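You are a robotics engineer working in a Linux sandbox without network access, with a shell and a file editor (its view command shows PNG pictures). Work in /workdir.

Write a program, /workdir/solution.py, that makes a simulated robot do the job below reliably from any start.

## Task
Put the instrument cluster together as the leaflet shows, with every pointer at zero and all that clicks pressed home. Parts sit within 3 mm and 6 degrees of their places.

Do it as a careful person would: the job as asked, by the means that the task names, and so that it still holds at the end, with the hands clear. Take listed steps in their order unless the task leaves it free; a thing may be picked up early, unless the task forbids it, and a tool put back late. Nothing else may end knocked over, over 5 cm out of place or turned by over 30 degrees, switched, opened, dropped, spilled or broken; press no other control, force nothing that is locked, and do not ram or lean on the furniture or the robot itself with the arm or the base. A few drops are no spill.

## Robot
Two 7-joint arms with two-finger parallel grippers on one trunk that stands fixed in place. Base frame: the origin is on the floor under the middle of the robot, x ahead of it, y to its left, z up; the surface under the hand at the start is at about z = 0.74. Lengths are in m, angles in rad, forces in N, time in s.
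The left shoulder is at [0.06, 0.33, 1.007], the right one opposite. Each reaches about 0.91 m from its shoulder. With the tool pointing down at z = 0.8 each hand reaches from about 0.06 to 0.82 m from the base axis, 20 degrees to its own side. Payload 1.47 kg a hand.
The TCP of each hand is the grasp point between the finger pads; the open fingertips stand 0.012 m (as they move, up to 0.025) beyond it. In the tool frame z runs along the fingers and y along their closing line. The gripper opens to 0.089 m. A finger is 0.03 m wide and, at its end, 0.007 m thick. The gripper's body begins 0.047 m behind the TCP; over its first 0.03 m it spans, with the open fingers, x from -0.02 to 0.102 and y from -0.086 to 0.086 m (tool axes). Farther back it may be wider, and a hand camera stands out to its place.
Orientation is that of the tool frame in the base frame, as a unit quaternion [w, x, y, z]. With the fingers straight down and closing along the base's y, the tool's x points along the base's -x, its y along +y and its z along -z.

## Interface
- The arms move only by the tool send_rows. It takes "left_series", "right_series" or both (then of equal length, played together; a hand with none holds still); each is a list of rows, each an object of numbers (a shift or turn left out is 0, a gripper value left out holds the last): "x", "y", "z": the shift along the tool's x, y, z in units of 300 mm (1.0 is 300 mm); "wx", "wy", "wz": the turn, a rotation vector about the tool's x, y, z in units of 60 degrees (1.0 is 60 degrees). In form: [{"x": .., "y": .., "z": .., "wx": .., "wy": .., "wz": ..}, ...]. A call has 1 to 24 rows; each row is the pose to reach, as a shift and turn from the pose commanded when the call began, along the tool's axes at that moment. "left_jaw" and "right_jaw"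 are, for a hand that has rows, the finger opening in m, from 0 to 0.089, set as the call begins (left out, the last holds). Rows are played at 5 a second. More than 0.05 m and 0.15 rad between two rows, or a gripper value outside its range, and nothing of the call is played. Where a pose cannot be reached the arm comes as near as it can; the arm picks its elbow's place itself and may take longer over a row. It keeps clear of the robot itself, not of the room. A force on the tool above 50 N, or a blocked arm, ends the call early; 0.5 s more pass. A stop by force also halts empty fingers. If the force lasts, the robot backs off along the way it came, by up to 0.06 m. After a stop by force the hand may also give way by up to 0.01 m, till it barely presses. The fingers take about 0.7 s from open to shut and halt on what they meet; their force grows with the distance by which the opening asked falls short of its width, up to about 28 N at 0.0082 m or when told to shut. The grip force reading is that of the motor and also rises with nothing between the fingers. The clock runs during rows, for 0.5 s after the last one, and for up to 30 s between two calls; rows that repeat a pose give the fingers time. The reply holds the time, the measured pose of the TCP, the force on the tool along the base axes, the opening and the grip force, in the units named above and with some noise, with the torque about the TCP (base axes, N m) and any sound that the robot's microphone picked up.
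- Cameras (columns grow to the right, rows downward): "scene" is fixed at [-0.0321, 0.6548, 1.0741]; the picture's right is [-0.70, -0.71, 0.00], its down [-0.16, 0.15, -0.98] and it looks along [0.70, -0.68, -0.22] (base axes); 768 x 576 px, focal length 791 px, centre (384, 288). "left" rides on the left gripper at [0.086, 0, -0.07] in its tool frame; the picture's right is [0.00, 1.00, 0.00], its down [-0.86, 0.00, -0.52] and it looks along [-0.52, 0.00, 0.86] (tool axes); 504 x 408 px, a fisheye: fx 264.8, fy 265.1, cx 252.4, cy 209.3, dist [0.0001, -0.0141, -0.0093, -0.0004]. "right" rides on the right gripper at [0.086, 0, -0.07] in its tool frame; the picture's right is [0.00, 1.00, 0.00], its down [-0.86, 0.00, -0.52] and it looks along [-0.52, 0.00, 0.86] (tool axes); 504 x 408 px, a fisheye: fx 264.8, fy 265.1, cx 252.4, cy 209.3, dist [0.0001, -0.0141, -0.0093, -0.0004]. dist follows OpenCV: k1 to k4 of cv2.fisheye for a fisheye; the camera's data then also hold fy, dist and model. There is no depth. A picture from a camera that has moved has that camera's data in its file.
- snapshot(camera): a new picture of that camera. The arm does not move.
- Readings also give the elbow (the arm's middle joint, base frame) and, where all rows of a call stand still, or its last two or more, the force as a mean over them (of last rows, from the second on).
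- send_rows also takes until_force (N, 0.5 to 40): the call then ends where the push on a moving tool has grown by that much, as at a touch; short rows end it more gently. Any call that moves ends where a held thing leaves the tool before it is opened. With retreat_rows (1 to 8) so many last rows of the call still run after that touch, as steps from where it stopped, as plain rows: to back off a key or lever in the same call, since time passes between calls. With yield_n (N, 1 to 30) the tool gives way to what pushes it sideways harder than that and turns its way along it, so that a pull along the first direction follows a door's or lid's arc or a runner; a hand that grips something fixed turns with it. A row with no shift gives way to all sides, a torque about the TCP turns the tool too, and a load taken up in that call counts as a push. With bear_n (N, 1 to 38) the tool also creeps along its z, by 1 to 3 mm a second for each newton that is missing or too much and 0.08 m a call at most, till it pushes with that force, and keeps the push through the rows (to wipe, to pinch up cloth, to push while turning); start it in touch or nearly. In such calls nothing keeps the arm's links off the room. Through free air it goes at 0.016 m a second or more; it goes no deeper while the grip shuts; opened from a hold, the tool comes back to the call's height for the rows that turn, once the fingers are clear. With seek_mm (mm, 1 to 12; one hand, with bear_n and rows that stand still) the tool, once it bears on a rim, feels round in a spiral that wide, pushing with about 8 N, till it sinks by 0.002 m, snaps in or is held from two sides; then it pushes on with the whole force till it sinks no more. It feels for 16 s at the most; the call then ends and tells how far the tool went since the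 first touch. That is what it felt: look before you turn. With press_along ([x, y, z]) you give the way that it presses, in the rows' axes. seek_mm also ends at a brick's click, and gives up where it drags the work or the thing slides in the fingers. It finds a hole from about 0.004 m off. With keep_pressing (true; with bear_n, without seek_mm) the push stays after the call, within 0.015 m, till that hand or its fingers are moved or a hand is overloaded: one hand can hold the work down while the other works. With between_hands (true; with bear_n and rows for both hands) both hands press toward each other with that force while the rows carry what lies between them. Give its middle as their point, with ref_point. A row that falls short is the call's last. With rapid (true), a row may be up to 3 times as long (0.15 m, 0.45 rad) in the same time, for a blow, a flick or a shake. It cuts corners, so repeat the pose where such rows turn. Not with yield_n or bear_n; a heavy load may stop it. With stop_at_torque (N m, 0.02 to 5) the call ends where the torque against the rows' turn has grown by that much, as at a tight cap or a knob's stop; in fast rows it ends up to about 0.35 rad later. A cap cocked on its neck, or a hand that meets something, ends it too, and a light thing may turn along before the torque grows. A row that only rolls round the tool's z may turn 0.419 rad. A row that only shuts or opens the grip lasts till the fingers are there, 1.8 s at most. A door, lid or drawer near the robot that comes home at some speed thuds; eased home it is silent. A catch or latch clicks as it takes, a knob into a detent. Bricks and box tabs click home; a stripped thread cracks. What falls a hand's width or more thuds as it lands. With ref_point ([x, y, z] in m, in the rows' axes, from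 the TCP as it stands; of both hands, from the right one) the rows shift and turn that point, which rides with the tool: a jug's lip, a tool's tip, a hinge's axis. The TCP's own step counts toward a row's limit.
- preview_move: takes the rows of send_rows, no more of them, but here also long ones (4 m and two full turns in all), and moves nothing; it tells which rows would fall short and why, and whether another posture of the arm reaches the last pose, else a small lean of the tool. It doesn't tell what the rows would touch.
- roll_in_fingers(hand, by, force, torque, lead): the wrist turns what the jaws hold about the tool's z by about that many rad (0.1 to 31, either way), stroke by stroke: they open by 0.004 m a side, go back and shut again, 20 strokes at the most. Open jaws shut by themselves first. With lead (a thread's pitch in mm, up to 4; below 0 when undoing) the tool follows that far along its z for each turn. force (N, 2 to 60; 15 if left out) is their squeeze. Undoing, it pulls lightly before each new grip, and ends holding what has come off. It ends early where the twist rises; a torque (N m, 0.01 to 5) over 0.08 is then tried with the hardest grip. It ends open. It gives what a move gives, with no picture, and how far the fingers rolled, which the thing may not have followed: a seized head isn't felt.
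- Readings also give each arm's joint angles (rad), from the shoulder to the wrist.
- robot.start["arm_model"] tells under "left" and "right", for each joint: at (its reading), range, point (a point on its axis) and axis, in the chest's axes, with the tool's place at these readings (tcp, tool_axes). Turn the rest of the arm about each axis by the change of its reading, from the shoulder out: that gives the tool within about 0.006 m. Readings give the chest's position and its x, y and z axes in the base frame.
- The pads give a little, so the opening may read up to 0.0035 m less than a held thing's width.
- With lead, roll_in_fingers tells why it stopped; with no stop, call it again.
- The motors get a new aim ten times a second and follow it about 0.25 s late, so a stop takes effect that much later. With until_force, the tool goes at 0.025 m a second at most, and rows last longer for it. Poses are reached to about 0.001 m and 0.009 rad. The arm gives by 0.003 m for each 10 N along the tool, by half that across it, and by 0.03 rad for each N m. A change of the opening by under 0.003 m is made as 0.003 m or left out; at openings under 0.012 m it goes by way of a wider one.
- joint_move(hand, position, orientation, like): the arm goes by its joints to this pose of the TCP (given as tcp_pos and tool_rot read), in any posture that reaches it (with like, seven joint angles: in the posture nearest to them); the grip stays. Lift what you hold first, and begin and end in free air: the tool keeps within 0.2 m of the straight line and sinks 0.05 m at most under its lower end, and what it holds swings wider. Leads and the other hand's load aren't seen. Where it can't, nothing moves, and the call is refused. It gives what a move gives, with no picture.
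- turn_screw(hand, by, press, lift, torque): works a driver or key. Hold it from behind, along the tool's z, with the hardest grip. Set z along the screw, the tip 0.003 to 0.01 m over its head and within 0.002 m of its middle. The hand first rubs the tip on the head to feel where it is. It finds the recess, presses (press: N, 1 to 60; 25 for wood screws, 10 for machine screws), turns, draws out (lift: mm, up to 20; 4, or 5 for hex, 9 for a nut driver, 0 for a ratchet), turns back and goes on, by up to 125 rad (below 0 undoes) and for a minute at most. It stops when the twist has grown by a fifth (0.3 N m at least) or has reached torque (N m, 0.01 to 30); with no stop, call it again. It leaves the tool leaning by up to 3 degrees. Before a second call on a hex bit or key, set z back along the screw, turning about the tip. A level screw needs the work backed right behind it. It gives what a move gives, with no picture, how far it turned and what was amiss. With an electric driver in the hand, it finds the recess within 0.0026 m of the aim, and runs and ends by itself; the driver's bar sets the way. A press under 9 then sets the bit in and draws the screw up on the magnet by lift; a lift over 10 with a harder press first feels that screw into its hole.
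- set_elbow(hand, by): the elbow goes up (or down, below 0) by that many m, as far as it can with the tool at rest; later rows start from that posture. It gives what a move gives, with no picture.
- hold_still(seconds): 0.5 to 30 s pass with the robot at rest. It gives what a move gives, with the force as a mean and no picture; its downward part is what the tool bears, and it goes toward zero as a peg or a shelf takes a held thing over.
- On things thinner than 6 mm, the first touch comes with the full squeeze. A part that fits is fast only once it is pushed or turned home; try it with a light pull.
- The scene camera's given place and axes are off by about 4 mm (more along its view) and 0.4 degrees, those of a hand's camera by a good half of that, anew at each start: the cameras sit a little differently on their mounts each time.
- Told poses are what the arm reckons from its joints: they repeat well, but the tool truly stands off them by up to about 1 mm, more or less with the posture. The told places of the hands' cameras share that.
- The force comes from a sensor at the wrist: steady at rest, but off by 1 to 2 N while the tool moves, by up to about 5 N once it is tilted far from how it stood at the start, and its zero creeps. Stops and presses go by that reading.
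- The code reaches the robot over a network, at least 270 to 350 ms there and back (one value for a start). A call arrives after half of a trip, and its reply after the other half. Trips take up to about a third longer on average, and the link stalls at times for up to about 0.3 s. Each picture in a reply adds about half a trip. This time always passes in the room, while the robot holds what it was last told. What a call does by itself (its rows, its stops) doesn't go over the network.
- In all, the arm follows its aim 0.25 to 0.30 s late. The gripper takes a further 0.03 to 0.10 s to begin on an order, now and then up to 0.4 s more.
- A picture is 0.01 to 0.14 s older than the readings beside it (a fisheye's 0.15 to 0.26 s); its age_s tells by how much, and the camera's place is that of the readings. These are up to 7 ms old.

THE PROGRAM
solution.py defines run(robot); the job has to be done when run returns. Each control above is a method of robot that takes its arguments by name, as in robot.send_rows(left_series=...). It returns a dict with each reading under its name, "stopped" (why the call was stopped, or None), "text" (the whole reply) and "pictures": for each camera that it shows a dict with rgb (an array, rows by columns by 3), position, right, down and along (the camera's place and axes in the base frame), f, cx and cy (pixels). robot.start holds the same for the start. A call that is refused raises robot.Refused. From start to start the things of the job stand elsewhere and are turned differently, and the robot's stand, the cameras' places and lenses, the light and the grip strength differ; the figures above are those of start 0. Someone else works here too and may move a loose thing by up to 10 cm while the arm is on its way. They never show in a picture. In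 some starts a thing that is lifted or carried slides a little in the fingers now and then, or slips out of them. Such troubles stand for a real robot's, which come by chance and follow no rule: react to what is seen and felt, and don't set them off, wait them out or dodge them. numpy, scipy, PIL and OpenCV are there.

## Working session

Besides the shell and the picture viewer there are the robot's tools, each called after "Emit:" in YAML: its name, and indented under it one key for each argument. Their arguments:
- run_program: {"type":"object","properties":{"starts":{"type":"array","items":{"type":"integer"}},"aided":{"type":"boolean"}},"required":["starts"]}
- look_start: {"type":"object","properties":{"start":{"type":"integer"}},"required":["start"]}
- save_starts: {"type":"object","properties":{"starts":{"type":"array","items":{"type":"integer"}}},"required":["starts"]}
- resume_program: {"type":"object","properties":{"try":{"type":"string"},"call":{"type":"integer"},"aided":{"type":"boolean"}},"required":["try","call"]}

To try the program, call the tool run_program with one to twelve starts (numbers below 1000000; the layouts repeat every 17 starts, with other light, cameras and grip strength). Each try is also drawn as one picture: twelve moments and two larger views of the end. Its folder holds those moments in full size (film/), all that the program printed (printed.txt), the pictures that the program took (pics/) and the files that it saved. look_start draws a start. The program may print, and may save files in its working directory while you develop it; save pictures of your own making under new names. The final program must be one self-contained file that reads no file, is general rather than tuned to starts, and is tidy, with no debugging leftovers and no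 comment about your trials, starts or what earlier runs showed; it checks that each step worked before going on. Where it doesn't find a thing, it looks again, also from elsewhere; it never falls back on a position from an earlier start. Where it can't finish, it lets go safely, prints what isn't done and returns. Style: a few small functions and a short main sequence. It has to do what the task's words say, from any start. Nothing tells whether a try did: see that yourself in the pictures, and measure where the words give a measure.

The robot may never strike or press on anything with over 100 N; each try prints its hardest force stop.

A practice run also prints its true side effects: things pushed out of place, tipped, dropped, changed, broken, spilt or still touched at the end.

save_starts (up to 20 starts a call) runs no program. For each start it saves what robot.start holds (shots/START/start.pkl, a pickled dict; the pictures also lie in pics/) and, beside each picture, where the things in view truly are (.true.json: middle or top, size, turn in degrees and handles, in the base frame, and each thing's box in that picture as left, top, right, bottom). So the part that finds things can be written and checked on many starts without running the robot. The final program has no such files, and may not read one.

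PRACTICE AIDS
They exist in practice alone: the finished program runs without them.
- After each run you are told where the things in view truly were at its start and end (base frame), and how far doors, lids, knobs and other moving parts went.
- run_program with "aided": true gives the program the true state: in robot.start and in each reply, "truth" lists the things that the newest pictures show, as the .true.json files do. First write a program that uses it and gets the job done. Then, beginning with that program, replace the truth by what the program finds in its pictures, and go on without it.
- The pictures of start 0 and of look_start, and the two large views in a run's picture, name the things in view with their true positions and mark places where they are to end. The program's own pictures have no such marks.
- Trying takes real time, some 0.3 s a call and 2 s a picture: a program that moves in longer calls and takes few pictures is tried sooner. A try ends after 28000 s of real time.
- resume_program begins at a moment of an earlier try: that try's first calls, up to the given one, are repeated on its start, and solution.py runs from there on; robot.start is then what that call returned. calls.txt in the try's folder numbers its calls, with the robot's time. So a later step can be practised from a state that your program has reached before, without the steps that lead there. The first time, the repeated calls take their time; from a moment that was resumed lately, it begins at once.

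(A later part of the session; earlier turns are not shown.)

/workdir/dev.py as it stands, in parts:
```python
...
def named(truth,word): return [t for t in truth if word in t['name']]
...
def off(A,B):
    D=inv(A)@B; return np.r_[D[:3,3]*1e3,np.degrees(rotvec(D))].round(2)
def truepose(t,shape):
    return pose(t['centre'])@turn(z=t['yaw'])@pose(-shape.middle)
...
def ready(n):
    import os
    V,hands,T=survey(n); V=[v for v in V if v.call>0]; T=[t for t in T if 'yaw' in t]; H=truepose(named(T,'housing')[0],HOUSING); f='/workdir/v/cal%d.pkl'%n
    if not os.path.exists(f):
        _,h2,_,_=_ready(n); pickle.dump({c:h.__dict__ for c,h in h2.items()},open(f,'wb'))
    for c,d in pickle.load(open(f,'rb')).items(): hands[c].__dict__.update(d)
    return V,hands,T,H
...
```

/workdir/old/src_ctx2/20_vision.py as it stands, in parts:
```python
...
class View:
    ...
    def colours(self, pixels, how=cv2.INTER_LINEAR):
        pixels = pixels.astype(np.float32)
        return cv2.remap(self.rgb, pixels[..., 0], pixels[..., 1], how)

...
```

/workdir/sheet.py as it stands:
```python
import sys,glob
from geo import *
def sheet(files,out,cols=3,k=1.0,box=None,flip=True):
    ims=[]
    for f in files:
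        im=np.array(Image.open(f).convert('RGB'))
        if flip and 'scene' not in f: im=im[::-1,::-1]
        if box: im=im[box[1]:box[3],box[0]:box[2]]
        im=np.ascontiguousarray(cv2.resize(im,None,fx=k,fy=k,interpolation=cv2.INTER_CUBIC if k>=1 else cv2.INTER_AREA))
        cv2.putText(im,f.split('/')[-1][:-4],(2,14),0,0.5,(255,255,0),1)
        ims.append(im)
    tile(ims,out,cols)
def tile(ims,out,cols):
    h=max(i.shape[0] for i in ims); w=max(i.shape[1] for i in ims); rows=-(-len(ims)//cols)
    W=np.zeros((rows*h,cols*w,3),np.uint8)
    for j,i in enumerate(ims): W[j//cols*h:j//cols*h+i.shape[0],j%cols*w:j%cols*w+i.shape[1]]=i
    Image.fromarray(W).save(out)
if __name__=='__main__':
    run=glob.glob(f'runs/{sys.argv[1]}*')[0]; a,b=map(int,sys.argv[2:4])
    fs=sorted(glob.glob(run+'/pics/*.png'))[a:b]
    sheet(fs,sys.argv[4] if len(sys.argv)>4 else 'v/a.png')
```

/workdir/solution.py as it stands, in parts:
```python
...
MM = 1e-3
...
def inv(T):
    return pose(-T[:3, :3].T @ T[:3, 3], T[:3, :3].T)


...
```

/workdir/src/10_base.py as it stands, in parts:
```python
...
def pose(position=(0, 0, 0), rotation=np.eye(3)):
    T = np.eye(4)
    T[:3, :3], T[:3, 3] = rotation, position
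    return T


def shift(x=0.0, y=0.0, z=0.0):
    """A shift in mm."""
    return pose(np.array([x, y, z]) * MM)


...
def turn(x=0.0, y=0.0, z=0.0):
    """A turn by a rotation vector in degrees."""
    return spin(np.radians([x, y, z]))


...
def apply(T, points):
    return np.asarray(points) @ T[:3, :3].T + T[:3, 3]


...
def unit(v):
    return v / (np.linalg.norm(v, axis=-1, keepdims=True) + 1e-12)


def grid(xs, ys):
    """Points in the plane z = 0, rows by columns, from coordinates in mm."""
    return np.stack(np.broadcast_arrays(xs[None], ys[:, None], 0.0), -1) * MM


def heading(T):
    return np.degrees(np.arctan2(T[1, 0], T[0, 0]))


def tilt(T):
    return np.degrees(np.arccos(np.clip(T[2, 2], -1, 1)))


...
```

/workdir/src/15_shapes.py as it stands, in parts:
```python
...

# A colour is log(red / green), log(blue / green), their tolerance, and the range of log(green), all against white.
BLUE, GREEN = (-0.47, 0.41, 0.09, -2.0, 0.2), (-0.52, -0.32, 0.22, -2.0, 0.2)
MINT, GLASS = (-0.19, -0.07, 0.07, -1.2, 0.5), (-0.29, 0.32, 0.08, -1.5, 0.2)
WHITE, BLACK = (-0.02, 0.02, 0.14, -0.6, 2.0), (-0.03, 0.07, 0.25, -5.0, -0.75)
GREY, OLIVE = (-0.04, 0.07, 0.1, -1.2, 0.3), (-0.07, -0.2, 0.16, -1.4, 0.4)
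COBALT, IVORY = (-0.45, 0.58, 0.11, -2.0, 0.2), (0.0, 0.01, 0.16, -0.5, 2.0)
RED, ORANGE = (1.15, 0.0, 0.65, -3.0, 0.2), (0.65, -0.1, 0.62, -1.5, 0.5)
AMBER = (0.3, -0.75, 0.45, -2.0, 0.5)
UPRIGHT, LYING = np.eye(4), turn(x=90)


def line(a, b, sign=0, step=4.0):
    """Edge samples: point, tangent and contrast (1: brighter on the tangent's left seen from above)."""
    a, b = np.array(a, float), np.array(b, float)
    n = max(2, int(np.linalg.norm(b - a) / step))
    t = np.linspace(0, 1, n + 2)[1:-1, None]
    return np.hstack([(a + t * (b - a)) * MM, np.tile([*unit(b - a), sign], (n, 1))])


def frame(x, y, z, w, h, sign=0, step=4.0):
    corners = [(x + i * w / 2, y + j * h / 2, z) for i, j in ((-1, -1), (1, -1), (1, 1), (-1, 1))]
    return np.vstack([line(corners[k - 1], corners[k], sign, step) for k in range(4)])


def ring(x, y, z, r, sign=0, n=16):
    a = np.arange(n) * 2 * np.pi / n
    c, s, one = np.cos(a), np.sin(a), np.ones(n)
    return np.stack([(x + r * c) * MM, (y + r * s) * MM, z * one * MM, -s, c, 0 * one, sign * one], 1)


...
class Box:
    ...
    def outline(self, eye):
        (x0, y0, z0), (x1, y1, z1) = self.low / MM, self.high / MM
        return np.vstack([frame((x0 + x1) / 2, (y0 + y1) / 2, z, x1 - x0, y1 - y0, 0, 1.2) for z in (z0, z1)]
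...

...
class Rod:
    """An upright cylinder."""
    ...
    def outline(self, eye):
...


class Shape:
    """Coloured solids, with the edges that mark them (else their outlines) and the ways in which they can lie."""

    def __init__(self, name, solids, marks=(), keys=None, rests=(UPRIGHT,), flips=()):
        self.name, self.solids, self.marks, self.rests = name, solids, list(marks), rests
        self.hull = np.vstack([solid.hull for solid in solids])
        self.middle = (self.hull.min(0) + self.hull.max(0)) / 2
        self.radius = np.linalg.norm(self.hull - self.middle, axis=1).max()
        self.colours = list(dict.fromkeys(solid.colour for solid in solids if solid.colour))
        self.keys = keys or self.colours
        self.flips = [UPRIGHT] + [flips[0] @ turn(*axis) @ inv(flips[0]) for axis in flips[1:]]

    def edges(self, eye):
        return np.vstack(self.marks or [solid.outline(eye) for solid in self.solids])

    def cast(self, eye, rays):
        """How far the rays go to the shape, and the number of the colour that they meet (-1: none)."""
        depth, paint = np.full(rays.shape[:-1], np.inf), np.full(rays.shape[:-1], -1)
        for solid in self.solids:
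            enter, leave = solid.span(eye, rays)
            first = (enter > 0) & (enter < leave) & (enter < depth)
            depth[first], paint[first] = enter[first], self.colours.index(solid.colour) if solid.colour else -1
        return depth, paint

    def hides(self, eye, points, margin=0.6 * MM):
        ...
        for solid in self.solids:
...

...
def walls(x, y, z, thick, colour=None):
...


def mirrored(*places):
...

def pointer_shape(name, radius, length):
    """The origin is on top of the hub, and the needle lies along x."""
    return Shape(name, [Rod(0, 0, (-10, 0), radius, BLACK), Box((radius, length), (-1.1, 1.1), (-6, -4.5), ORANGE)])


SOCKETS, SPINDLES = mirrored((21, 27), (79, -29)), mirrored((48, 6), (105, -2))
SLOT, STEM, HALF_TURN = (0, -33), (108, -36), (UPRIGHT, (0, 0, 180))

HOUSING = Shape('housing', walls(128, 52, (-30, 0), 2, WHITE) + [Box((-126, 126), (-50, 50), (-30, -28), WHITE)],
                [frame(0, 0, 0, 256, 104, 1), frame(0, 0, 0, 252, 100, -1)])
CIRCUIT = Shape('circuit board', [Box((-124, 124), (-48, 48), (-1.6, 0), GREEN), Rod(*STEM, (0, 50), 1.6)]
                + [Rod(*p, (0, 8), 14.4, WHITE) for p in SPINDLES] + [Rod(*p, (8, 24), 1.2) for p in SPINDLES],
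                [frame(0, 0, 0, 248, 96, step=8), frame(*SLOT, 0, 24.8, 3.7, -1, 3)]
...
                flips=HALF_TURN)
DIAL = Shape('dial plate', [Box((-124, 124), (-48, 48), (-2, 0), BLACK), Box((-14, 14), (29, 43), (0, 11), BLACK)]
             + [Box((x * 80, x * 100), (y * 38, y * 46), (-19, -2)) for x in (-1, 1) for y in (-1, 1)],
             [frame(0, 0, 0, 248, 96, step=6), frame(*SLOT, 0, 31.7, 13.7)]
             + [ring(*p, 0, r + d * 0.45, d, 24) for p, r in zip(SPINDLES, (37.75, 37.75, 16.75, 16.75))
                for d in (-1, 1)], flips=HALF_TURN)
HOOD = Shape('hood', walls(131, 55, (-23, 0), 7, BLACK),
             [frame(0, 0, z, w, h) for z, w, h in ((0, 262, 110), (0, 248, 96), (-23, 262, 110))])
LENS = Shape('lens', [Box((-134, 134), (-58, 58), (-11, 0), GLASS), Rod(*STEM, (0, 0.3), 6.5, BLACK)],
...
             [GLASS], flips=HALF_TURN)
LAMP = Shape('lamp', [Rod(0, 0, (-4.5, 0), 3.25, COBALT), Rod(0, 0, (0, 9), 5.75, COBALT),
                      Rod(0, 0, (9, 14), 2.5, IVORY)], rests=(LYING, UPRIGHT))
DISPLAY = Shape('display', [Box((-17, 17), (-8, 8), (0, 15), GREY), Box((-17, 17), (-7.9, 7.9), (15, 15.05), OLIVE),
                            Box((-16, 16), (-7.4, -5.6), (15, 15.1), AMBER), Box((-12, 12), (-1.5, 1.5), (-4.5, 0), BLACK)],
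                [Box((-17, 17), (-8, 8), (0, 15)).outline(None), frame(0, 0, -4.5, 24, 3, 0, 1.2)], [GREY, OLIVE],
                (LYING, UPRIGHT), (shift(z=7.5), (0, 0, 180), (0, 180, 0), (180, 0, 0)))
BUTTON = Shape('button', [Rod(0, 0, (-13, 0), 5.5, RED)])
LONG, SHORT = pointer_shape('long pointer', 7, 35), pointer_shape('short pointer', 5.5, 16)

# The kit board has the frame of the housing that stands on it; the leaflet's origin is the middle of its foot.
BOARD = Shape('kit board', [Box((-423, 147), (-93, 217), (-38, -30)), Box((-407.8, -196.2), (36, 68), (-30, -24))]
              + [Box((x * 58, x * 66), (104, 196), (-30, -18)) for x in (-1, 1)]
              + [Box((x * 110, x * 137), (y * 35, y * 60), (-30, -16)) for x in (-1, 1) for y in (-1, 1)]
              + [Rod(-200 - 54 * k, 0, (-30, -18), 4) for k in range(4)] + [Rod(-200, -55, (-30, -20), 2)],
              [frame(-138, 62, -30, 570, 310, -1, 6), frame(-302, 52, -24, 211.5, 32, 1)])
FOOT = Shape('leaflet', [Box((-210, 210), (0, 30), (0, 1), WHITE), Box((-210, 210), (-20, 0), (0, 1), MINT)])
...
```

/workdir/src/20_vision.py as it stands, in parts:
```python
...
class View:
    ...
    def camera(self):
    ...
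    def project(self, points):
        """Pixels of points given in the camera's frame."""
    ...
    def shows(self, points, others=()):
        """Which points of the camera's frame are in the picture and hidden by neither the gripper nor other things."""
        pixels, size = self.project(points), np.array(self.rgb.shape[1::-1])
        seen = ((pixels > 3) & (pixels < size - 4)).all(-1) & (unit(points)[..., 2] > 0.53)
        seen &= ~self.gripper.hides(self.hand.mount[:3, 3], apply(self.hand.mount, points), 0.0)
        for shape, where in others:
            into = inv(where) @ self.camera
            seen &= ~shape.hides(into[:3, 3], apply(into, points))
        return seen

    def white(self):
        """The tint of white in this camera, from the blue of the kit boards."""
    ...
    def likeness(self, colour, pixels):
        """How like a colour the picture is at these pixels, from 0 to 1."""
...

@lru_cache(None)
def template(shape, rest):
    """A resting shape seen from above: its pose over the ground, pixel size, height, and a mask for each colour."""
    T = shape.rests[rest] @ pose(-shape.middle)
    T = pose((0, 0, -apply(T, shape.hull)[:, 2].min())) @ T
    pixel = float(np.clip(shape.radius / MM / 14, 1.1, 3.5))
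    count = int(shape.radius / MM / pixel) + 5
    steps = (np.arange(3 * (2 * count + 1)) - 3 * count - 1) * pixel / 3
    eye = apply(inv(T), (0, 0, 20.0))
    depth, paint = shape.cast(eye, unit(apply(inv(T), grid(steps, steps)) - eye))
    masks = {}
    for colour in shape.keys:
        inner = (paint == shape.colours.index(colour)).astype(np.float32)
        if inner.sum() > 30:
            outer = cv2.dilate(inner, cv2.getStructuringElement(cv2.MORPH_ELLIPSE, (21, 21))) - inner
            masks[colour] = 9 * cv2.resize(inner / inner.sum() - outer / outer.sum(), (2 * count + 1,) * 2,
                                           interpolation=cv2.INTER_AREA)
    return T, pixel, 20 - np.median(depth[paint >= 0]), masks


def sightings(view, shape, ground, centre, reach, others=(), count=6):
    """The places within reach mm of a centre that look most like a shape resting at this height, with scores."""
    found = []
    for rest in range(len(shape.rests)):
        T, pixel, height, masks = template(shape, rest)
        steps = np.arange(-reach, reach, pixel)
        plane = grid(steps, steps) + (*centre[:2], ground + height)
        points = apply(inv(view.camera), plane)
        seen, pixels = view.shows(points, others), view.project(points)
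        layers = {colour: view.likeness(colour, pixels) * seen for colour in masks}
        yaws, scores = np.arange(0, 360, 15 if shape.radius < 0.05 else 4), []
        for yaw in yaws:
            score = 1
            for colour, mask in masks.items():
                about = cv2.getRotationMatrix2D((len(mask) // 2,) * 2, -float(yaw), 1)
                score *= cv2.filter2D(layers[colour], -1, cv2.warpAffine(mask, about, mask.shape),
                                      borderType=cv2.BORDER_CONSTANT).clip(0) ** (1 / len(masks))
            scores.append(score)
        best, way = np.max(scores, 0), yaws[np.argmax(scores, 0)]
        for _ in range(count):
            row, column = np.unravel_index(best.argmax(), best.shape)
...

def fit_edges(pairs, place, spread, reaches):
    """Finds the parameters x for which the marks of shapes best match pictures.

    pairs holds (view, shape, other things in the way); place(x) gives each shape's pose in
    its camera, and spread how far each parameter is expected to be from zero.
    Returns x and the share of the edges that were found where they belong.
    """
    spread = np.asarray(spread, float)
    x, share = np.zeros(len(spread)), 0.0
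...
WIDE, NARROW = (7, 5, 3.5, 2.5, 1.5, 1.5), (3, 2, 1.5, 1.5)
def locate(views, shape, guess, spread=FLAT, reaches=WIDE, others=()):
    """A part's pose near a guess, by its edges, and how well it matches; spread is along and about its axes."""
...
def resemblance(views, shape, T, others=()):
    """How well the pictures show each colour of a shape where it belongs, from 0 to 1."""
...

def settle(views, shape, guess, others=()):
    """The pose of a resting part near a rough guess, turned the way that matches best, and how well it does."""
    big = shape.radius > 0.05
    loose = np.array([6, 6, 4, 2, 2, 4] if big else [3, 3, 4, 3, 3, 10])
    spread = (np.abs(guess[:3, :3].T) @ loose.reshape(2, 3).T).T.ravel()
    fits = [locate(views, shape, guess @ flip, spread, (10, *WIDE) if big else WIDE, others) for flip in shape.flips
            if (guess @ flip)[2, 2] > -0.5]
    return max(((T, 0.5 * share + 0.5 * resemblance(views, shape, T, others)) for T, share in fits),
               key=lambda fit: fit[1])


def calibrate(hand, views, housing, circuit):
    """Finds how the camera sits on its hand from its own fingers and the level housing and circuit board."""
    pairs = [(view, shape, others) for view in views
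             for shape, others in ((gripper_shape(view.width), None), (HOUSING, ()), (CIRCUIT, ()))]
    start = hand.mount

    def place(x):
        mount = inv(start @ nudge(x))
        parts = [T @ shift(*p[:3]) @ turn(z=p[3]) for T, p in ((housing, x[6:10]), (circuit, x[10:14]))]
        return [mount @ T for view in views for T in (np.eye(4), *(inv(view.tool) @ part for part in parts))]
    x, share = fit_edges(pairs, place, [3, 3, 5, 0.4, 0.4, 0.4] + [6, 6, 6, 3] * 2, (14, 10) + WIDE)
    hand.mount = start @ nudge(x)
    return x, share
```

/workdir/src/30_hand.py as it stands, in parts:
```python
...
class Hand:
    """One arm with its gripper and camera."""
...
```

```bash
cd /workdir && python3 - <<'EOF'
s=open('src/15_shapes.py').read()
a=s.index('# A colour is'); b=s.index('def line(')
s=s[:a]+'''# A colour is log(red / green), log(blue / green), their tolerance, and the range of log(green), all against white.
BLUE, GREEN = (-0.47, 0.41, 0.09, -2.0, 0.2), (-0.52, -0.32, 0.22, -2.0, 0.2)
MINT, GLASS = (-0.19, -0.07, 0.08, -1.2, 0.6), (-0.29, 0.32, 0.08, -1.5, 0.2)
WHITE, BLACK = (-0.02, 0.02, 0.14, -0.1, 2.0), (-0.03, 0.07, 0.25, -5.0, -0.75)
GREY, OLIVE = (-0.04, 0.07, 0.1, -1.2, 0.3), (-0.04, -0.2, 0.14, -1.4, 0.4)
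COBALT, IVORY = (-0.45, 0.58, 0.11, -2.0, 0.2), (0.0, 0.01, 0.16, -0.5, 2.0)
RED, ORANGE = (1.15, 0.0, 0.65, -3.0, 0.2), (0.65, -0.1, 0.62, -1.5, 0.5)
AMBER = (0.3, -0.75, 0.45, -2.0, 0.5)


'''+s[b:]
a=s.index('class Shape:'); b=s.index('    def edges(')
s=s[:a]+'''class Shape:
    """Coloured solids.

    rests are the poses in which they lie over the ground, marks the edges that show them (else their
    outlines do), keys the colours by which they are found, and flips the turns that are easy to mistake.
    """

    def __init__(self, name, solids, rests=(), marks=(), keys=None, flips=()):
        self.name, self.solids, self.rests, self.marks = name, solids, rests, list(marks)
        self.hull = np.vstack([solid.hull for solid in solids])
        self.middle = (self.hull.min(0) + self.hull.max(0)) / 2
        self.radius = np.linalg.norm(self.hull - self.middle, axis=1).max()
        self.big, self.flips = self.radius > 0.05, [np.eye(4), *flips]
        self.colours = list(dict.fromkeys(solid.colour for solid in solids if solid.colour))
        self.keys = keys or self.colours

'''+s[b:]
a=s.index('def pointer_shape')
s=s[:a]+'''def pointer_shape(name, radius, length):
    """The origin is on top of the hub, and the needle lies along x."""
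    return Shape(name, [Rod(0, 0, (-10, 0), radius, BLACK), Box((radius, length), (-1.1, 1.1), (-6, -4.5), ORANGE)],
                 [shift(z=10)])


SOCKETS, SPINDLES = mirrored((21, 27), (79, -29)), mirrored((48, 6), (105, -2))
SLOT, STEM, ZERO = (0, -33), (108, -36), -135

HOUSING = Shape('housing', walls(128, 52, (-30, 0), 2, WHITE) + [Box((-126, 126), (-50, 50), (-30, -28), WHITE)],
                [shift(z=30)], [frame(0, 0, 0, 256, 104, 1), frame(0, 0, 0, 252, 100, -1)])
CIRCUIT = Shape('circuit board',
                [Box((-124, 124), (-48, 48), (-1.6, 0), GREEN), Rod(*STEM, (0, 50), 1.6)]
                + [Rod(*p, (0, 8), 14.4, WHITE) for p in SPINDLES] + [Rod(*p, (8, 24), 1.2) for p in SPINDLES],
                [shift(z=13.6)],
                [frame(0, 0, 0, 248, 96, step=8), frame(*SLOT, 0, 24.8, 3.7, -1, 3)]
                + [ring(*p, 0, 3.6, -1, 12) for p in SOCKETS] + [ring(*p, 8, 14.5, 1, 24) for p in SPINDLES],
                flips=[turn(z=180)])
DIAL = Shape('dial plate',
             [Box((-124, 124), (-48, 48), (-2, 0), BLACK), Box((-14, 14), (29, 43), (0, 11), BLACK)]
             + [Box((x * 80, x * 100), (y * 38, y * 46), (-19, -2)) for x in (-1, 1) for y in (-1, 1)],
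             [shift(z=19)],
             [frame(0, 0, 0, 248, 96, step=6), frame(*SLOT, 0, 31.7, 13.7)]
             + [ring(*p, 0, r + d * 0.45, d, 24) for p, r in zip(SPINDLES, (37.75, 37.75, 16.75, 16.75))
                for d in (-1, 1)],
             flips=[turn(z=180)])
HOOD = Shape('hood', walls(131, 55, (-23, 0), 7, BLACK), [shift(z=23)],
             [frame(0, 0, z, w, h) for z, w, h in ((0, 262, 110), (0, 248, 96), (-23, 262, 110))])
LENS = Shape('lens', [Box((-134, 134), (-58, 58), (-11, 0), GLASS), Rod(*STEM, (0, 0.3), 6.5, BLACK)], [shift(z=20)],
             [ring(*STEM, 0.3, 6.5, -1, 24), ring(*STEM, 0.3, 3.7, 1, 12), frame(0, 0, 0, 268, 116, 1, 8)],
             [GLASS], [turn(z=180)])
LAMP = Shape('lamp', [Rod(0, 0, (-4.5, 0), 3.25, COBALT), Rod(0, 0, (0, 9), 5.7, COBALT),
                      Rod(0, 0, (9, 14), 2.5, IVORY)], [shift(z=5.75) @ turn(x=90), np.eye(4)])
DISPLAY = Shape('display',
                [Box((-17, 17), (-8, 8), (0, 15), GREY), Box((-12, 12), (-1.5, 1.5), (-4.5, 0), BLACK),
                 Box((-17, 17), (-7.9, 7.9), (15, 15.05), OLIVE), Box((-16, 16), (-7.4, -5.6), (15, 15.1), AMBER)],
                [shift(z=8) @ turn(x=90), np.eye(4)],
                [Box((-17, 17), (-8, 8), (0, 15)).outline(None), frame(0, 0, -4.5, 24, 3, 0, 1.2)],
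                [GREY, OLIVE], [turn(z=180), shift(z=15) @ turn(y=180), shift(z=15) @ turn(x=180)])
BUTTON = Shape('button', [Rod(0, 0, (-13, 0), 5.5, RED)], [shift(z=13)])
LONG, SHORT = pointer_shape('long pointer', 7, 35), pointer_shape('short pointer', 5.5, 16)

# The kit board has the frame of the housing that stands on it; the leaflet leans back from its foot.
BOARD = Shape('kit board', [Box((-423, 147), (-93, 217), (-38, -30)), Box((-407.8, -196.2), (36, 68), (-30, -24))]
              + [Box((x * 58, x * 66), (104, 196), (-30, -18)) for x in (-1, 1)]
              + [Box((x * 110, x * 137), (y * 35, y * 60), (-30, -16)) for x in (-1, 1) for y in (-1, 1)]
              + [Rod(-200 - 54 * k, 0, (-30, -24), 4) for k in range(4)] + [Rod(-200, -55, (-30, -20), 2)])
FOOT = Shape('leaflet', [Box((-210, 210), (0, 30), (0, 1), WHITE), Box((-210, 210), (-20, 0), (0, 1), MINT)],
             [shift(z=-8)])
LEAFLET = Shape('leaflet', [Box((-230, 230), (0, 10), (0, 330))])


class Part:
    """A shape at a pose."""

    def __init__(self, shape, where):
        self.shape, self.pose = shape, where

    @property
    def middle(self):
        return apply(self.pose, self.shape.middle)

    @property
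    def upright(self):
        return tilt(self.pose) < 30
'''
open('src/15_shapes.py','w').write(s)

s=open('src/20_vision.py').read()
s=s.replace('''        for shape, where in others:
            into = inv(where) @ self.camera
            seen &= ~shape.hides(into[:3, 3], apply(into, points))
        return seen
''','''        for other in others:
            into = inv(other.pose) @ self.camera
            rays, centre = unit(points), apply(inv(into), other.shape.middle)
            near = seen & (np.linalg.norm(np.cross(rays, centre), axis=-1) < other.shape.radius)
            seen[near] = ~other.shape.hides(into[:3, 3], apply(into, points[near]))
        return seen

    def closeness(self, point, others=()):
        """How well a point of the base frame is seen: zero if it is not."""
        point = apply(inv(self.camera), [point])
        return (self.shows(point, others) * point[:, 2] / (point ** 2).sum())[0]
''')
a=s.index('@lru_cache'); b=s.index('def fit_edges')
s=s[:a]+'''@lru_cache(None)
def template(shape, rest):
    """A resting shape seen from above: its pose over the ground, pixel size, height, and a mask for each key colour."""
    T = pose(-apply(shape.rests[rest], shape.middle) * (1, 1, 0)) @ shape.rests[rest]
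    pixel = float(np.clip(shape.radius / MM / 14, 1.2, 3.5))
    count = int(shape.radius / MM / pixel) + 5
    steps = (np.arange(3 * (2 * count + 1)) - 3 * count - 1) * pixel / 3
    eye = apply(inv(T), (0, 0, 20.0))
    depth, paint = shape.cast(eye, unit(apply(inv(T), grid(steps, steps)) - eye))
    masks = {}
    for colour in shape.keys:
        inner = (paint == shape.colours.index(colour)).astype(np.float32)
        if inner.sum() > 100:
            outer = cv2.dilate(inner, cv2.getStructuringElement(cv2.MORPH_ELLIPSE, (21, 21))) - inner
            masks[colour] = 9 * cv2.resize(inner / inner.sum() - outer / outer.sum(), (2 * count + 1,) * 2,
                                           interpolation=cv2.INTER_AREA)
    return T, pixel, 20 - np.median(depth[paint >= 0]), masks


def sightings(view, shape, ground, centre, reach, others=()):
    """Score, pose and the point seen, for the places within reach mm that look like a shape resting at this height."""
    for rest in range(len(shape.rests)):
        T, pixel, height, masks = template(shape, rest)
        steps = np.arange(-reach, reach, pixel)
        plane = grid(steps, steps) + (*centre[:2], ground + height)
        points = apply(inv(view.camera), plane)
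        seen, pixels = view.shows(points, others), view.project(points)
        layers = {colour: np.where(seen, view.likeness(colour, pixels), np.float32(0.3)) for colour in masks}
        yaws, scores = np.arange(0, 360, 4 if shape.big else 15), []
        for yaw in yaws:
            score = 1
            for colour, mask in masks.items():
                about = cv2.getRotationMatrix2D((len(mask) // 2,) * 2, -float(yaw), 1)
                score *= cv2.filter2D(layers[colour], -1, cv2.warpAffine(mask, about, mask.shape)).clip(0)
            scores.append(score)
        best, way = np.max(scores, 0) ** (1 / len(masks)), yaws[np.argmax(scores, 0)]
        for _ in range(6):
            row, column = np.unravel_index(best.argmax(), best.shape)
            if best[row, column] > 0.2:
                place = pose((*plane[row, column, :2], ground)) @ turn(z=way[row, column]) @ T
                yield float(best[row, column]), place, plane[row, column]
            cv2.circle(best, (int(column), int(row)), int(shape.radius / MM / pixel), -1, -1)


'''+s[b:]
a=s.index('def settle'); b=s.index('def calibrate')
s=s[:a]+'''def along_axes(spread, T):
    """A spread given along the axes of one frame, along those of the frame T in it."""
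    return np.sqrt(np.reshape(spread, (2, 3)) ** 2 @ T[:3, :3] ** 2).ravel()


def settle(views, shape, guess, others=()):
    """The pose of a resting part near a rough guess, turned the way that matches best, and how well it does."""
    spread, reaches = ((6, 6, 2, 1, 1, 4), (10, *WIDE)) if shape.big else ((3, 3, 1.5, 1.5, 1.5, 10), WIDE)
    fits = [locate(views, shape, T, along_axes(spread, T), reaches, others)
            for T in (guess @ flip for flip in shape.flips) if T[2, 2] > -0.5]
    return max(((T, (share + resemblance(views, shape, T, others)) / 2) for T, share in fits), key=lambda fit: fit[1])


'''+s[b:]
open('src/20_vision.py','w').write(s)
EOF
cat > src/40_bench.py <<'EOF'


# ---------------------------------------------------------------- the bench

class Bench:
    """The two hands and what is known of the things before them."""

    def __init__(self, robot):
        self.left, self.right = self.hands = Hand(robot, 'left'), Hand(robot, 'right')
        self.fixed, self.loose, self.views = [], [], []
        self.level, self.housing, self.fitted = 0.748, None, {}

    def things(self, *but):
        return [part for part in self.fixed + self.loose if part not in but]

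    def drop(self, points, things):
        """The points moved up or down to the surface of the table or the things on it."""
        centre = points.reshape(-1, 3).mean(0)
        reach, eye = np.linalg.norm((points - centre)[..., :2], axis=-1).max(), np.array([*centre[:2], 50.0])
        heights, rays = np.full(points.shape[:-1], self.level - 8 * MM), unit(points - eye)
        for part in things:
            if np.linalg.norm((part.middle - centre)[:2]) < reach + part.shape.radius:
                depth = part.shape.cast(apply(inv(part.pose), eye), rays @ part.pose[:3, :3])[0]
                heights = np.maximum(heights, eye[2] + depth * rays[..., 2])
        return np.concatenate([points[..., :2], heights[..., None]], -1)

    def ground(self, point):
        """The height of what carries a small thing at this point."""
        steps = np.array([-2.0, 0.0, 2.0])
        return np.median(self.drop(point + grid(steps, steps), self.fixed)[..., 2])

    def candidates(self, views, shape, others, centre=None, reach=None):
        """Score and rough pose of what looks like a shape, best first."""
        found = []
        for view in views:
            eye = view.camera[:3, 3]
            around = eye + 0.2 * view.camera[:3, 2] if centre is None else centre
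            for score, T, point in sightings(view, shape, self.level, around, reach or (400 if shape.big else 240),
                                             others):
                way = (point - eye) / (point - eye)[2]
                rise = 0.0 if shape.big else self.ground(point) - self.level
                if abs(rise) < 0.06:
                    found.append((score * (0.8 + 0.2 * min(1.0, view.closeness(point) / 4)), pose(way * rise) @ T))
        return sorted(found, key=lambda item: -item[0])

    def search(self, views, shape, but=(), centre=None, reach=None):
        """The parts of this shape that the pictures show, best first."""
        others, tried, found = self.things(*but), [], []
        for score, guess in self.candidates(views, shape, others, centre, reach):
            rough = Part(shape, guess)
            if len(tried) < 12 and not any(overlap(rough, part, 0.4) and rough.upright == part.upright for part in tried):
                tried.append(rough)
                nearest = sorted(views, key=lambda view: -view.closeness(rough.middle, others))[:3]
                T, quality = settle(nearest, shape, guess, others)
                found.append((np.sqrt(score * quality), Part(shape, T)))
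        parts = []
        for merit, part in sorted(found, key=lambda item: -item[0]):
            part.merit = merit
            if merit > 0.25 and not any(overlap(part, other, 1.0) for other in parts):
                parts.append(part)
        return parts


def overlap(part, other, share):
    return np.linalg.norm((part.middle - other.middle)[:2]) < share * min(part.shape.radius, 0.06)
EOF
cat > t12.py <<'EOF'
from dev import *
import time,json
kinds={'lamp':(LAMP,'left'),'display':(DISPLAY,'left'),'button':(BUTTON,'left'),'long':(LONG,'left'),'short':(SHORT,'left'),'dial pl':(DIAL,'left'),'hood':(HOOD,'right'),'lens':(LENS,'right'),'housing':(HOUSING,'left'),'circuit':(CIRCUIT,'left'),'leaflet':(FOOT,'left')}
for word in sys.argv[1].split(','):
  shape,side=kinds[word]; print(word)
  for n in (map(int,sys.argv[2].split(',')) if len(sys.argv)>2 else range(17)):
    V,hands,T,H=ready(n); L=[v for v in V if v.side==side and v.call<=(18 if side=='left' else 5)]
    B=Bench.__new__(Bench); B.level=.748; B.fixed=[Part(BOARD,H),Part(HOUSING,H)] if word!='housing' else []; B.loose=[]
    if not shape.big: B.loose=[Part(CIRCUIT,H@shift(0,150,-16.4)),Part(DIAL,truepose(named(T,'dial pl')[0],DIAL))]
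    t0=time.time(); out=[]; false=[]; tr=named(T,word)
    for p in B.search(L,shape):
        m=p.middle; Q=p.pose; d=[np.linalg.norm((m-t['centre']))*1e3 for t in tr]; t=tr[np.argmin(d)]
        if min(d)<10: out.append('%.2f/%.1f'%(p.merit,min(d))+('/%.0f'%(tilt(Q)-t['tilt']) if word in('lamp','button') else '/%+.0f,%.0f'%((heading(Q)-t['yaw']+180)%360-180,tilt(Q)-t['tilt']))+('u' if Q[2,1]<-.5 else ''))
        else: false.append('%.2f@%s'%(p.merit,(apply(inv(H),m)[:2]*1e3).round().astype(int)))
    print(n,' '.join(out),'| MISSED' if len(out)<len(tr) else '|',' '.join(false[:2]),'%.0fs'%(time.time()-t0))
EOF
export OMP_NUM_THREADS=1 OPENBLAS_NUM_THREADS=1; python3 t12.py lamp,long > v/o1.txt 2>&1 & python3 t12.py display,housing > v/o2.txt 2>&1; wait; cat v/o1.txt v/o2.txt
```

```text
lamp
0 0.65/1.7/1 0.62/1.6/0 0.61/1.0/-1 0.56/1.9/1 | 0.29@[-117   37] 0.27@[-33  45] 9s
1 0.63/0.7/-0 0.62/1.2/0 0.61/1.4/-1 0.53/1.5/0 | 0.33@[-190   46] 0.25@[-140  -43] 8s
2 0.64/2.0/-0 0.61/2.2/-1 0.60/2.1/0 0.57/1.9/0 | 0.36@[-339   43] 0.29@[-109   44] 8s
3 0.60/2.1/-0 0.59/1.6/1 0.58/2.0/-0 0.57/1.2/-0 | 0.28@[-114   36] 0.27@[101  40] 8s
4 0.62/1.1/0 0.61/2.4/1 0.59/1.9/0 0.59/1.6/-0 | 0.31@[-109   44] 0.29@[111  45] 9s
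5 0.59/1.4/0 0.58/1.5/1 0.57/0.9/-0 0.55/2.5/-0 | 0.31@[-109   43] 8s
6 0.58/1.2/-0 0.57/1.3/-0 0.56/2.1/-0 0.50/2.0/-1 | 0.30@[-134   14] 0.29@[-115   36] 9s
7 0.65/2.1/-0 0.61/1.9/-0 0.58/2.2/-0 0.58/2.6/-0 | 0.31@[39 48] 0.30@[94 48] 9s
8 0.63/0.9/-0 0.58/2.1/-1 0.57/2.6/0 0.55/3.1/10 | 0.32@[-312   34] 0.30@[109  46] 9s
9 0.59/1.4/0 0.58/1.0/1 0.57/1.1/1 0.55/2.7/1 | 0.26@[-176  -77] 8s
10 0.58/2.3/-0 0.58/2.5/1 0.57/2.2/1 0.56/0.8/-0 | 0.31@[-109   43] 8s
11 0.58/3.0/-0 0.56/2.3/0 0.55/2.5/1 0.50/2.8/0 |  8s
12 0.61/0.8/-0 0.59/1.0/-0 0.57/1.8/-0 0.56/2.9/0 | 0.29@[104  36] 0.29@[-114   35] 8s
13 0.62/2.5/1 0.60/2.0/1 0.58/2.3/-0 0.58/1.5/0 |  9s
14 0.60/2.5/0 0.59/2.4/0 0.59/2.1/0 | MISSED  10s
15 0.64/2.2/0 0.58/2.1/-0 0.57/1.5/-1 0.52/3.3/-0 | 0.29@[132 375] 0.28@[175 301] 9s
16 0.61/1.1/0 0.60/2.4/-1 0.60/2.1/-0 0.59/2.2/1 | 0.30@[-312   62] 0.26@[-116   33] 9s
long
0 0.73/1.8/-135,1 0.72/1.7/-135,2 | 0.37@[ 72 309] 0.34@[-370   -9] 4s
1 0.66/2.9/-136,1 0.64/2.6/-136,3 | 0.32@[-28 300] 0.32@[-370   -9] 4s
2 0.72/1.0/-135,1 0.71/0.9/-136,2 | 0.34@[-370   -8] 0.32@[-97 301] 3s
3 0.70/1.3/-136,2 0.69/1.1/-136,2 | 0.34@[ 81 310] 0.33@[-370   -8] 5s
4 0.68/1.9/-136,1 0.68/2.1/-135,3 | 0.31@[-370   -9] 0.30@[-262   -9] 4s
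5 0.69/1.7/-136,2 0.67/2.5/-136,2 | 0.33@[ 70 307] 0.32@[-371   -9] 4s
6 0.63/3.1/-136,1 0.63/2.4/-136,1 | 0.33@[188 290] 0.32@[-27 308] 4s
7 0.71/2.8/-135,3 0.71/2.9/-135,2 | 0.34@[-370  -10] 0.33@[-263  -11] 4s
8 0.68/1.6/-135,2 0.67/1.0/-136,2 | 0.35@[ 18 314] 0.34@[-370   -7] 3s
9 0.72/2.2/-136,1 0.68/1.7/-134,2 | 0.35@[106 297] 0.33@[-370   -9] 5s
10 0.71/2.5/-135,1 0.69/1.9/-134,1 | 0.33@[-371   -9] 0.32@[-263   -9] 5s
11 0.64/3.9/-135,0 0.63/2.5/-136,2 | 0.31@[ 20 314] 0.31@[-371   -7] 6s
12 0.72/0.9/-136,1 0.70/0.9/-135,2 | 0.37@[105 314] 0.31@[-370   -8] 4s
13 0.68/2.8/-136,2 0.66/3.2/-135,4 | 0.33@[ 38 310] 0.33@[-372   -8] 4s
14 0.70/3.3/-135,1 0.69/3.2/-135,3 | 0.33@[-372   -9] 0.33@[-11 315] 4s
15 0.67/3.1/-135,0 0.66/2.3/-134,1 | 0.32@[-372  -11] 0.31@[-131  320] 3s
16 0.71/2.8/-135,3 0.71/2.4/-136,3 | 0.33@[-371   -9] 0.31@[-264  -10] 3s
display
0 0.66/1.1/-180,0u | 0.41@[-137  -41] 0.39@[-134  -19] 10s
1 0.69/2.2/+0,1 | 0.44@[-254  116] 0.41@[-294  109] 9s
2 0.70/1.8/+180,0u | 0.45@[-286 -143] 0.44@[ -86 -144] 9s
3 0.70/2.0/+180,-1u | 0.37@[-135   21] 0.36@[-214   53] 9s
4 0.64/2.0/-0,0 | 0.46@[ -68 -141] 0.44@[ -88 -150] 8s
5 0.72/2.1/-180,-2u | 0.43@[-287 -150] 0.42@[244 -60] 9s
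6 0.69/2.7/+2,-1 | 0.45@[-396   52] 0.41@[-214   52] 10s
7 0.60/3.5/+3,-5 | 0.48@[-328  112] 0.41@[-215   50] 10s
8 0.61/2.0/+0,-2 | 0.48@[-189  177] 0.46@[250 -60] 9s
9 0.69/2.7/+179,-0u | 0.46@[253 135] 0.45@[211 -66] 8s
10 0.62/1.7/+0,1 | 0.45@[ -60 -141] 0.42@[-214   52] 10s
11 0.58/3.2/+0,2 | 0.55@[-489  155] 0.50@[243 -57] 11s
12 0.75/1.7/-0,-3 | 0.43@[-287 -150] 0.40@[-134  -17] 12s
13 0.67/1.5/-180,-2u | 0.44@[106  57] 0.43@[240 -73] 11s
14 0.70/3.1/-1,0 | 0.47@[ -74 -158] 0.46@[105  56] 13s
15 0.64/3.9/-1,-1 | 0.45@[206 -58] 0.44@[-338  -80] 12s
16 0.69/2.1/+1,-2 | 0.46@[105  57] 0.45@[216 -54] 11s
housing
0 0.73/0.1/+0,0 | 0.40@[ -1 354] 0.35@[127 -13] 4s
1 0.69/1.7/-0,0 | 0.37@[-147  391] 0.35@[129 -10] 4s
2 0.73/0.8/-0,0 | 0.42@[130   0] 0.28@[ 49 382] 4s
3 0.71/0.9/+180,0 | 0.33@[126 -11] 0.28@[-112    1] 3s
4 0.73/0.8/-180,0 | 0.41@[134   0] 0.29@[-177  342] 3s
5 0.71/0.7/+180,0 | 0.37@[130  -1] 0.30@[-58 401] 3s
6 0.62/0.8/-180,0 | 0.29@[131 -16] 0.26@[ 79 363] 5s
7 0.71/1.8/-180,0 | 0.38@[128  -1] 0.34@[-155  390] 5s
8 0.71/1.0/-0,0 | 0.40@[130   0] 0.29@[-113    1] 4s
9 0.73/0.6/-180,0 | 0.38@[-169  372] 0.35@[131 -10] 4s
10 0.73/1.1/+0,1 | 0.38@[130   0] 0.31@[ 43 357] 4s
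11 0.68/1.8/-0,0 | 0.34@[142  -8] 0.32@[-115  398] 3s
12 0.72/0.6/-0,0 | 0.36@[135   0] 0.35@[ 41 319] 3s
13 0.68/1.5/+180,0 | 0.34@[119 -10] 0.28@[-113    0] 4s
14 0.70/2.2/-180,0 | 0.40@[125   0] 0.30@[ 85 374] 3s
15 0.64/2.3/-180,2 | 0.34@[122  -2] 0.33@[-171  399] 3s
16 0.70/2.2/-180,0 | 0.35@[118  -4] 0.28@[-164  414] 3s
```

```bash
cd /workdir && cat > t14.py <<'EOF'
from dev import *
import json
for n in range(17):
    V,hands,T,H=ready(n); L=[v for v in V if v.side=='left' and v.call<=18]
    tr=[t for t in json.load(open('shots/%d/pics/000_scene.true.json'%n)) if 'leaflet' in t['name']] if n<0 else []
    if n==0: print(glob.glob('shots/0/*'),glob.glob('shots/0/pics/*'))
    for f in glob.glob('shots/%d/**/*scene.true.json'%n,recursive=True):
        j=json.load(open(f)); j=j if isinstance(j,list) else [x for v in j.values() if isinstance(v,list) for x in v if isinstance(x,dict)]; tr=[t for t in j if 'leaflet' in t['name']]
    t=tr[0]; F=pose(t['centre'])@turn(z=t['yaw'])
    S=sorted(((s,P) for v in L for s,P,_ in sightings(v,FOOT,.748,apply(H,(0,.3,0)),400) if apply(inv(H),P[:3,3])[1]>.22 and abs(heading(P)+90)<45),key=lambda a:-a[0])
    print(n,(apply(inv(H),t['centre'])*1e3).round(),t['yaw'],[('%.2f'%s,off(F,P)[[0,1,5]].round().tolist()) for s,P in S[:2]])
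EOF
export OMP_NUM_THREADS=1 OPENBLAS_NUM_THREADS=1; (python3 t12.py short,button | cut -c1-75; python3 t14.py) > v/o1.txt 2>&1 & python3 t12.py "dial pl,hood,lens,circuit" | cut -c1-50 > v/o2.txt 2>&1; wait; cat v/o1.txt; paste - - - < v/o2.txt
```

```text
short
0 0.68/1.7/-135,0 0.67/6.2/-134,0 | 0.59@[-312   -3] 0.59@[-204   -3] 5s
1 0.64/1.8/-132,1 0.59/1.1/-132,1 | 0.62@[-311   -4] 0.56@[-203   -5] 5s
2 0.69/2.0/-135,1 0.66/0.7/-137,1 | 0.64@[-311   -2] 0.58@[-203   -2] 6s
3 0.68/6.0/-136,0 0.66/2.7/-134,1 | 0.62@[-205   -4] 0.61@[-311   -2] 5s
4 0.64/3.2/-135,1 0.60/2.2/-136,1 | 0.61@[-204   -5] 0.59@[-312   -4] 6s
5 0.65/6.1/-136,0 0.62/3.3/-134,0 | 0.58@[-313   -4] 0.58@[-203   -3] 5s
6 0.64/5.8/-133,1 0.62/6.0/-137,1 | 0.61@[-312   -3] 0.61@[-205   -5] 7s
7 0.68/3.5/-136,1 0.65/2.8/-136,1 | 0.65@[-312   -4] 0.60@[-204   -6] 7s
8 0.63/1.8/-136,2 0.62/1.1/-133,1 | 0.65@[-313   -4] 0.60@[-205   -3] 5s
9 0.69/6.4/-135,0 0.69/3.5/-134,1 | 0.66@[-312   -4] 0.60@[-204   -4] 5s
10 0.69/6.0/-134,0 0.69/2.7/-136,2 | 0.68@[-313   -3] 0.58@[-203   -2] 4s
11 0.59/3.0/-137,2 0.58/1.5/-134,0 | 0.61@[-313   -2] 0.61@[-204   -2] 5s
12 0.65/2.5/-135,1 0.64/1.0/-138,2 | 0.60@[-311   -2] 0.59@[-203   -2] 4s
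13 0.65/3.0/-135,1 0.63/2.3/-138,1 | 0.62@[-314   -3] 0.58@[-206   -5] 5s
14 0.64/3.6/-135,1 0.63/2.9/-138,1 | 0.62@[-313   -3] 0.58@[-205   -3] 5s
15 0.64/3.4/-133,1 0.58/3.9/-137,0 | 0.63@[-314   -6] 0.58@[-205   -5] 6s
16 0.66/2.9/-134,1 0.65/2.3/-138,1 | 0.64@[-313   -3] 0.59@[-205   -2] 6s
button
0 0.82/0.7/0 | 0.34@[-70 -72] 0.33@[-109   36] 3s
1 0.75/2.7/1 | 0.31@[-210   -9] 0.31@[-109   36] 3s
2 0.78/2.0/1 | 0.31@[-109   36] 0.30@[-211   -5] 3s
3 0.74/2.4/1 | 0.32@[-109   37] 0.31@[-137  224] 3s
4 0.78/2.6/0 | 0.33@[-109   35] 0.32@[-210   -7] 3s
5 0.81/2.4/0 | 0.31@[-211   -7] 0.30@[-108   36] 3s
6 0.76/1.5/1 | 0.33@[-319   -7] 0.32@[-211   -6] 3s
7 0.78/2.5/0 | 0.36@[-109   35] 0.35@[-192   42] 4s
8 0.77/1.8/1 | 0.35@[-110   37] 0.32@[-300  -77] 3s
9 0.80/1.2/0 | 0.36@[-108   36] 0.29@[-210   -7] 3s
10 0.79/2.2/1 | 0.35@[-109   36] 0.29@[-285  -99] 3s
11 0.70/2.2/1 | 0.31@[-209   -9] 0.26@[-214  222] 4s
12 0.77/1.5/1 | 0.33@[-109   37] 0.31@[-211   -6] 3s
13 0.83/2.7/1 | 0.33@[-164  -51] 0.31@[-213   -6] 3s
14 0.79/3.0/1 0.38/8.8/1 | 0.36@[-111   36] 0.31@[-208  -11] 4s
15 0.70/1.5/0 | 0.34@[-111   35] 0.30@[-212   -8] 4s
16 0.82/1.8/1 0.29/9.6/1 | 0.31@[-213   -6] 0.27@[-294  -77] 3s
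['shots/0/start.pkl', 'shots/0/pics'] ['shots/0/pics/000_scene.png', 'shots/0/pics/000_left.json', 'shots/0/pics/000_left.png', 'shots/0/pics/000_scene.json', 'shots/0/pics/000_scene.true.json', 'shots/0/pics/000_right.true.json', 'shots/0/pics/000_right.png', 'shots/0/pics/000_left.true.json', 'shots/0/pics/000_right.json']
Traceback (most recent call last):
  File "/workdir/t14.py", line 9, in <module>
    t=tr[0]; F=pose(t['centre'])@turn(z=t['yaw'])
      ~~^^^
IndexError: list index out of range
dial pl	0 0.68/0.8/+0,0 | 0.39@[  26 -300] 0.35@[-766  269	1 0.64/1.8/-0,0 | 0.34@[-767  272] 0.32@[155 310] 
2 0.75/1.0/-0,0 | 0.38@[-239 -170] 0.35@[ -22 -176	3 0.73/1.6/-0,0 | 0.46@[  39 -263] 0.31@[-418  151	4 0.70/1.5/+0,0 | 0.36@[123 325] 0.34@[-765  268] 
5 0.62/1.1/+0,0 | 0.49@[  44 -265] 0.32@[-765  270	6 0.66/1.7/-0,0 | 0.46@[  34 -232] 0.46@[ 291 -231	7 0.69/2.6/+0,0 | 0.42@[  42 -265] 0.34@[141 320] 
8 0.60/1.2/-1,0 | 0.35@[  23 -264] 0.29@[ -43 -207	9 0.69/0.9/+0,0 | 0.36@[ 66 321] 0.33@[-764  269] 	10 0.78/2.7/+0,0 | 0.37@[119 310] 0.34@[-764  269]
11 0.52/2.2/-0,-0 | 0.32@[-769  272] 5s	12 0.64/1.0/-0,0 | 0.48@[  42 -265] 0.34@[-764  27	13 0.74/0.9/-0,0 | 0.34@[-769  270] 0.27@[ -41 -17
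14 0.74/2.3/+0,0 | 0.33@[-768  270] 0.32@[-214 -17	15 0.69/2.5/+1,0 | 0.36@[107 330] 0.36@[-767  266]	16 0.77/1.9/+0,0 | 0.45@[  41 -262] 0.40@[-231 -17
hood	0 0.65/1.6/+180,0 |  1s	1 0.62/2.5/+0,1 |  1s
2 0.61/1.0/-180,0 |  1s	3 0.60/1.4/+180,0 |  1s	4 0.61/1.4/+180,0 |  1s
5 0.64/2.0/+0,0 |  1s	6 0.49/2.6/-180,-1 |  1s	7 0.68/1.2/-0,0 |  1s
8 0.66/1.3/+180,0 |  1s	9 0.65/1.2/-0,0 |  1s	10 0.61/1.4/-0,0 |  1s
11 0.63/1.9/-0,0 |  1s	12 0.67/0.5/+180,0 |  1s	13 0.64/1.4/-0,0 | 0.28@[275  18] 1s
14 0.68/1.9/+0,0 |  1s	15 0.63/1.8/+0,0 | 0.25@[510 -17] 1s	16 0.70/0.6/+0,0 | 0.36@[ 319 -184] 1s
lens	0 0.65/1.7/-0,1 |  1s	1 0.63/3.5/+0,1 |  1s
2 0.67/2.7/+0,0 |  1s	3 0.62/1.7/-0,1 |  1s	4 0.63/3.4/+0,0 |  1s
5 0.61/2.2/-0,1 |  1s	6 0.56/4.8/+1,3 |  1s	7 0.64/2.5/+0,1 |  1s
8 0.69/1.6/+0,1 |  1s	9 0.66/2.1/+0,0 |  1s	10 0.48/8.8/+0,2 |  1s
11 0.47/6.4/+0,2 |  1s	12 0.58/5.1/+1,3 |  1s	13 0.64/1.4/-0,0 |  1s
14 0.66/2.4/-0,1 |  1s	15 0.53/2.7/-0,1 |  1s	16 0.66/1.4/+0,1 |  1s
circuit	0 0.73/0.5/+0,0 | 0.29@[-153  152] 0.28@[149 129] 	1 0.72/1.8/-0,0 | 0.28@[153 144] 0.27@[-153  153] 
2 0.70/1.2/-0,0 | 0.29@[153 142] 4s	3 0.72/1.6/-0,0 | 0.31@[153 154] 0.27@[-149  150] 	4 0.72/1.6/+0,1 | 0.30@[151 133] 0.30@[-152  151] 
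5 0.71/0.7/-0,0 | 0.30@[154 152] 0.29@[-149  129] 	6 0.67/1.4/-0,0 | 0.26@[-154  154] 0.26@[149 128] 	7 0.73/2.7/+0,0 | 0.29@[153 152] 0.25@[-149  148] 
8 0.69/0.9/-0,0 | 0.28@[150 129] 5s	9 0.70/2.0/+0,0 | 0.30@[153 153] 0.27@[-147  150] 	10 0.71/1.9/+0,1 | 0.28@[152 145] 4s
11 0.73/1.9/-0,0 | 0.28@[149 130] 0.27@[-155  154]	12 0.71/1.3/-0,0 | 0.28@[-149  130] 0.27@[153 143]	13 0.72/1.7/-0,0 | 0.30@[151 147] 0.28@[-155  154]
14 0.74/2.5/+0,0 | 0.28@[150 156] 0.27@[-152  150]	15 0.69/2.6/+1,0 | 0.29@[150 156] 0.26@[-155  152]	16 0.71/2.5/+0,0 | 0.30@[151 155] 0.26@[-155  154]
```

```bash
cd /workdir && cat > t14.py <<'EOF'
from dev import *
import json
for n in range(17):
    V,hands,T,H=ready(n); L=[v for v in V if v.side=='left' and v.call<=18]
    tr=named(T,'leaflet')
    S=sorted(((s,P) for v in L for s,P,_ in sightings(v,FOOT,.748,apply(H,(0,.3,0)),400) if apply(inv(H),P[:3,3])[1]>.22 and abs(heading(P)+90)<45),key=lambda a:-a[0])
    if tr:
        t=tr[0]; F=pose(t['centre'])@turn(z=t['yaw'])
        print(n,(apply(inv(H),t['centre'])*1e3).round(),t['yaw'],[('%.2f'%s,off(F,P)[[0,1,5]].round().tolist()) for s,P in S[:3]])
    else: print(n,'rel H',[('%.2f'%s,off(H,P)[[0,1,5]].round().tolist()) for s,P in S[:3]])
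EOF
python3 t14.py
```

```text
0 [ 82. 380.  95.] -77.0 [('0.31', [-40.0, -97.0, 1.0]), ('0.22', [-69.0, -97.0, -3.0])]
1 rel H [('0.33', [29.0, 266.0, -2.0]), ('0.24', [-45.0, 270.0, -2.0]), ('0.20', [-181.0, 273.0, -2.0])]
2 rel H [('0.28', [-93.0, 273.0, 6.0]), ('0.21', [-69.0, 273.0, 2.0])]
3 rel H [('0.30', [106.0, 280.0, -2.0]), ('0.20', [-104.0, 287.0, -2.0])]
4 rel H [('0.33', [29.0, 284.0, -2.0]), ('0.27', [-181.0, 294.0, -2.0]), ('0.22', [-174.0, 294.0, -2.0])]
5 rel H [('0.34', [95.0, 276.0, -2.0])]
6 rel H [('0.28', [-13.0, 270.0, -2.0]), ('0.28', [-6.0, 270.0, -2.0]), ('0.21', [-139.0, 273.0, -2.0])]
7 rel H [('0.32', [-16.0, 270.0, 2.0]), ('0.22', [-6.0, 270.0, 2.0])]
8 rel H [('0.36', [29.0, 280.0, -2.0])]
9 rel H [('0.32', [-104.0, 280.0, -2.0]), ('0.28', [-216.0, 284.0, -2.0]), ('0.20', [-6.0, 276.0, -2.0])]
10 rel H [('0.33', [-45.0, 270.0, -2.0]), ('0.31', [-62.0, 270.0, -2.0]), ('0.21', [-97.0, 270.0, -2.0])]
11 rel H [('0.29', [19.0, 284.0, 6.0]), ('0.24', [-201.0, 263.0, 6.0])]
12 rel H [('0.27', [40.0, 276.0, 2.0])]
13 rel H [('0.29', [25.0, 280.0, -2.0])]
14 rel H [('0.30', [7.0, 280.0, -6.0])]
15 rel H [('0.28', [-101.0, 284.0, -2.0]), ('0.21', [-143.0, 287.0, -2.0])]
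16 rel H [('0.31', [-35.0, 287.0, -6.0]), ('0.22', [-126.0, 294.0, -6.0])]
```

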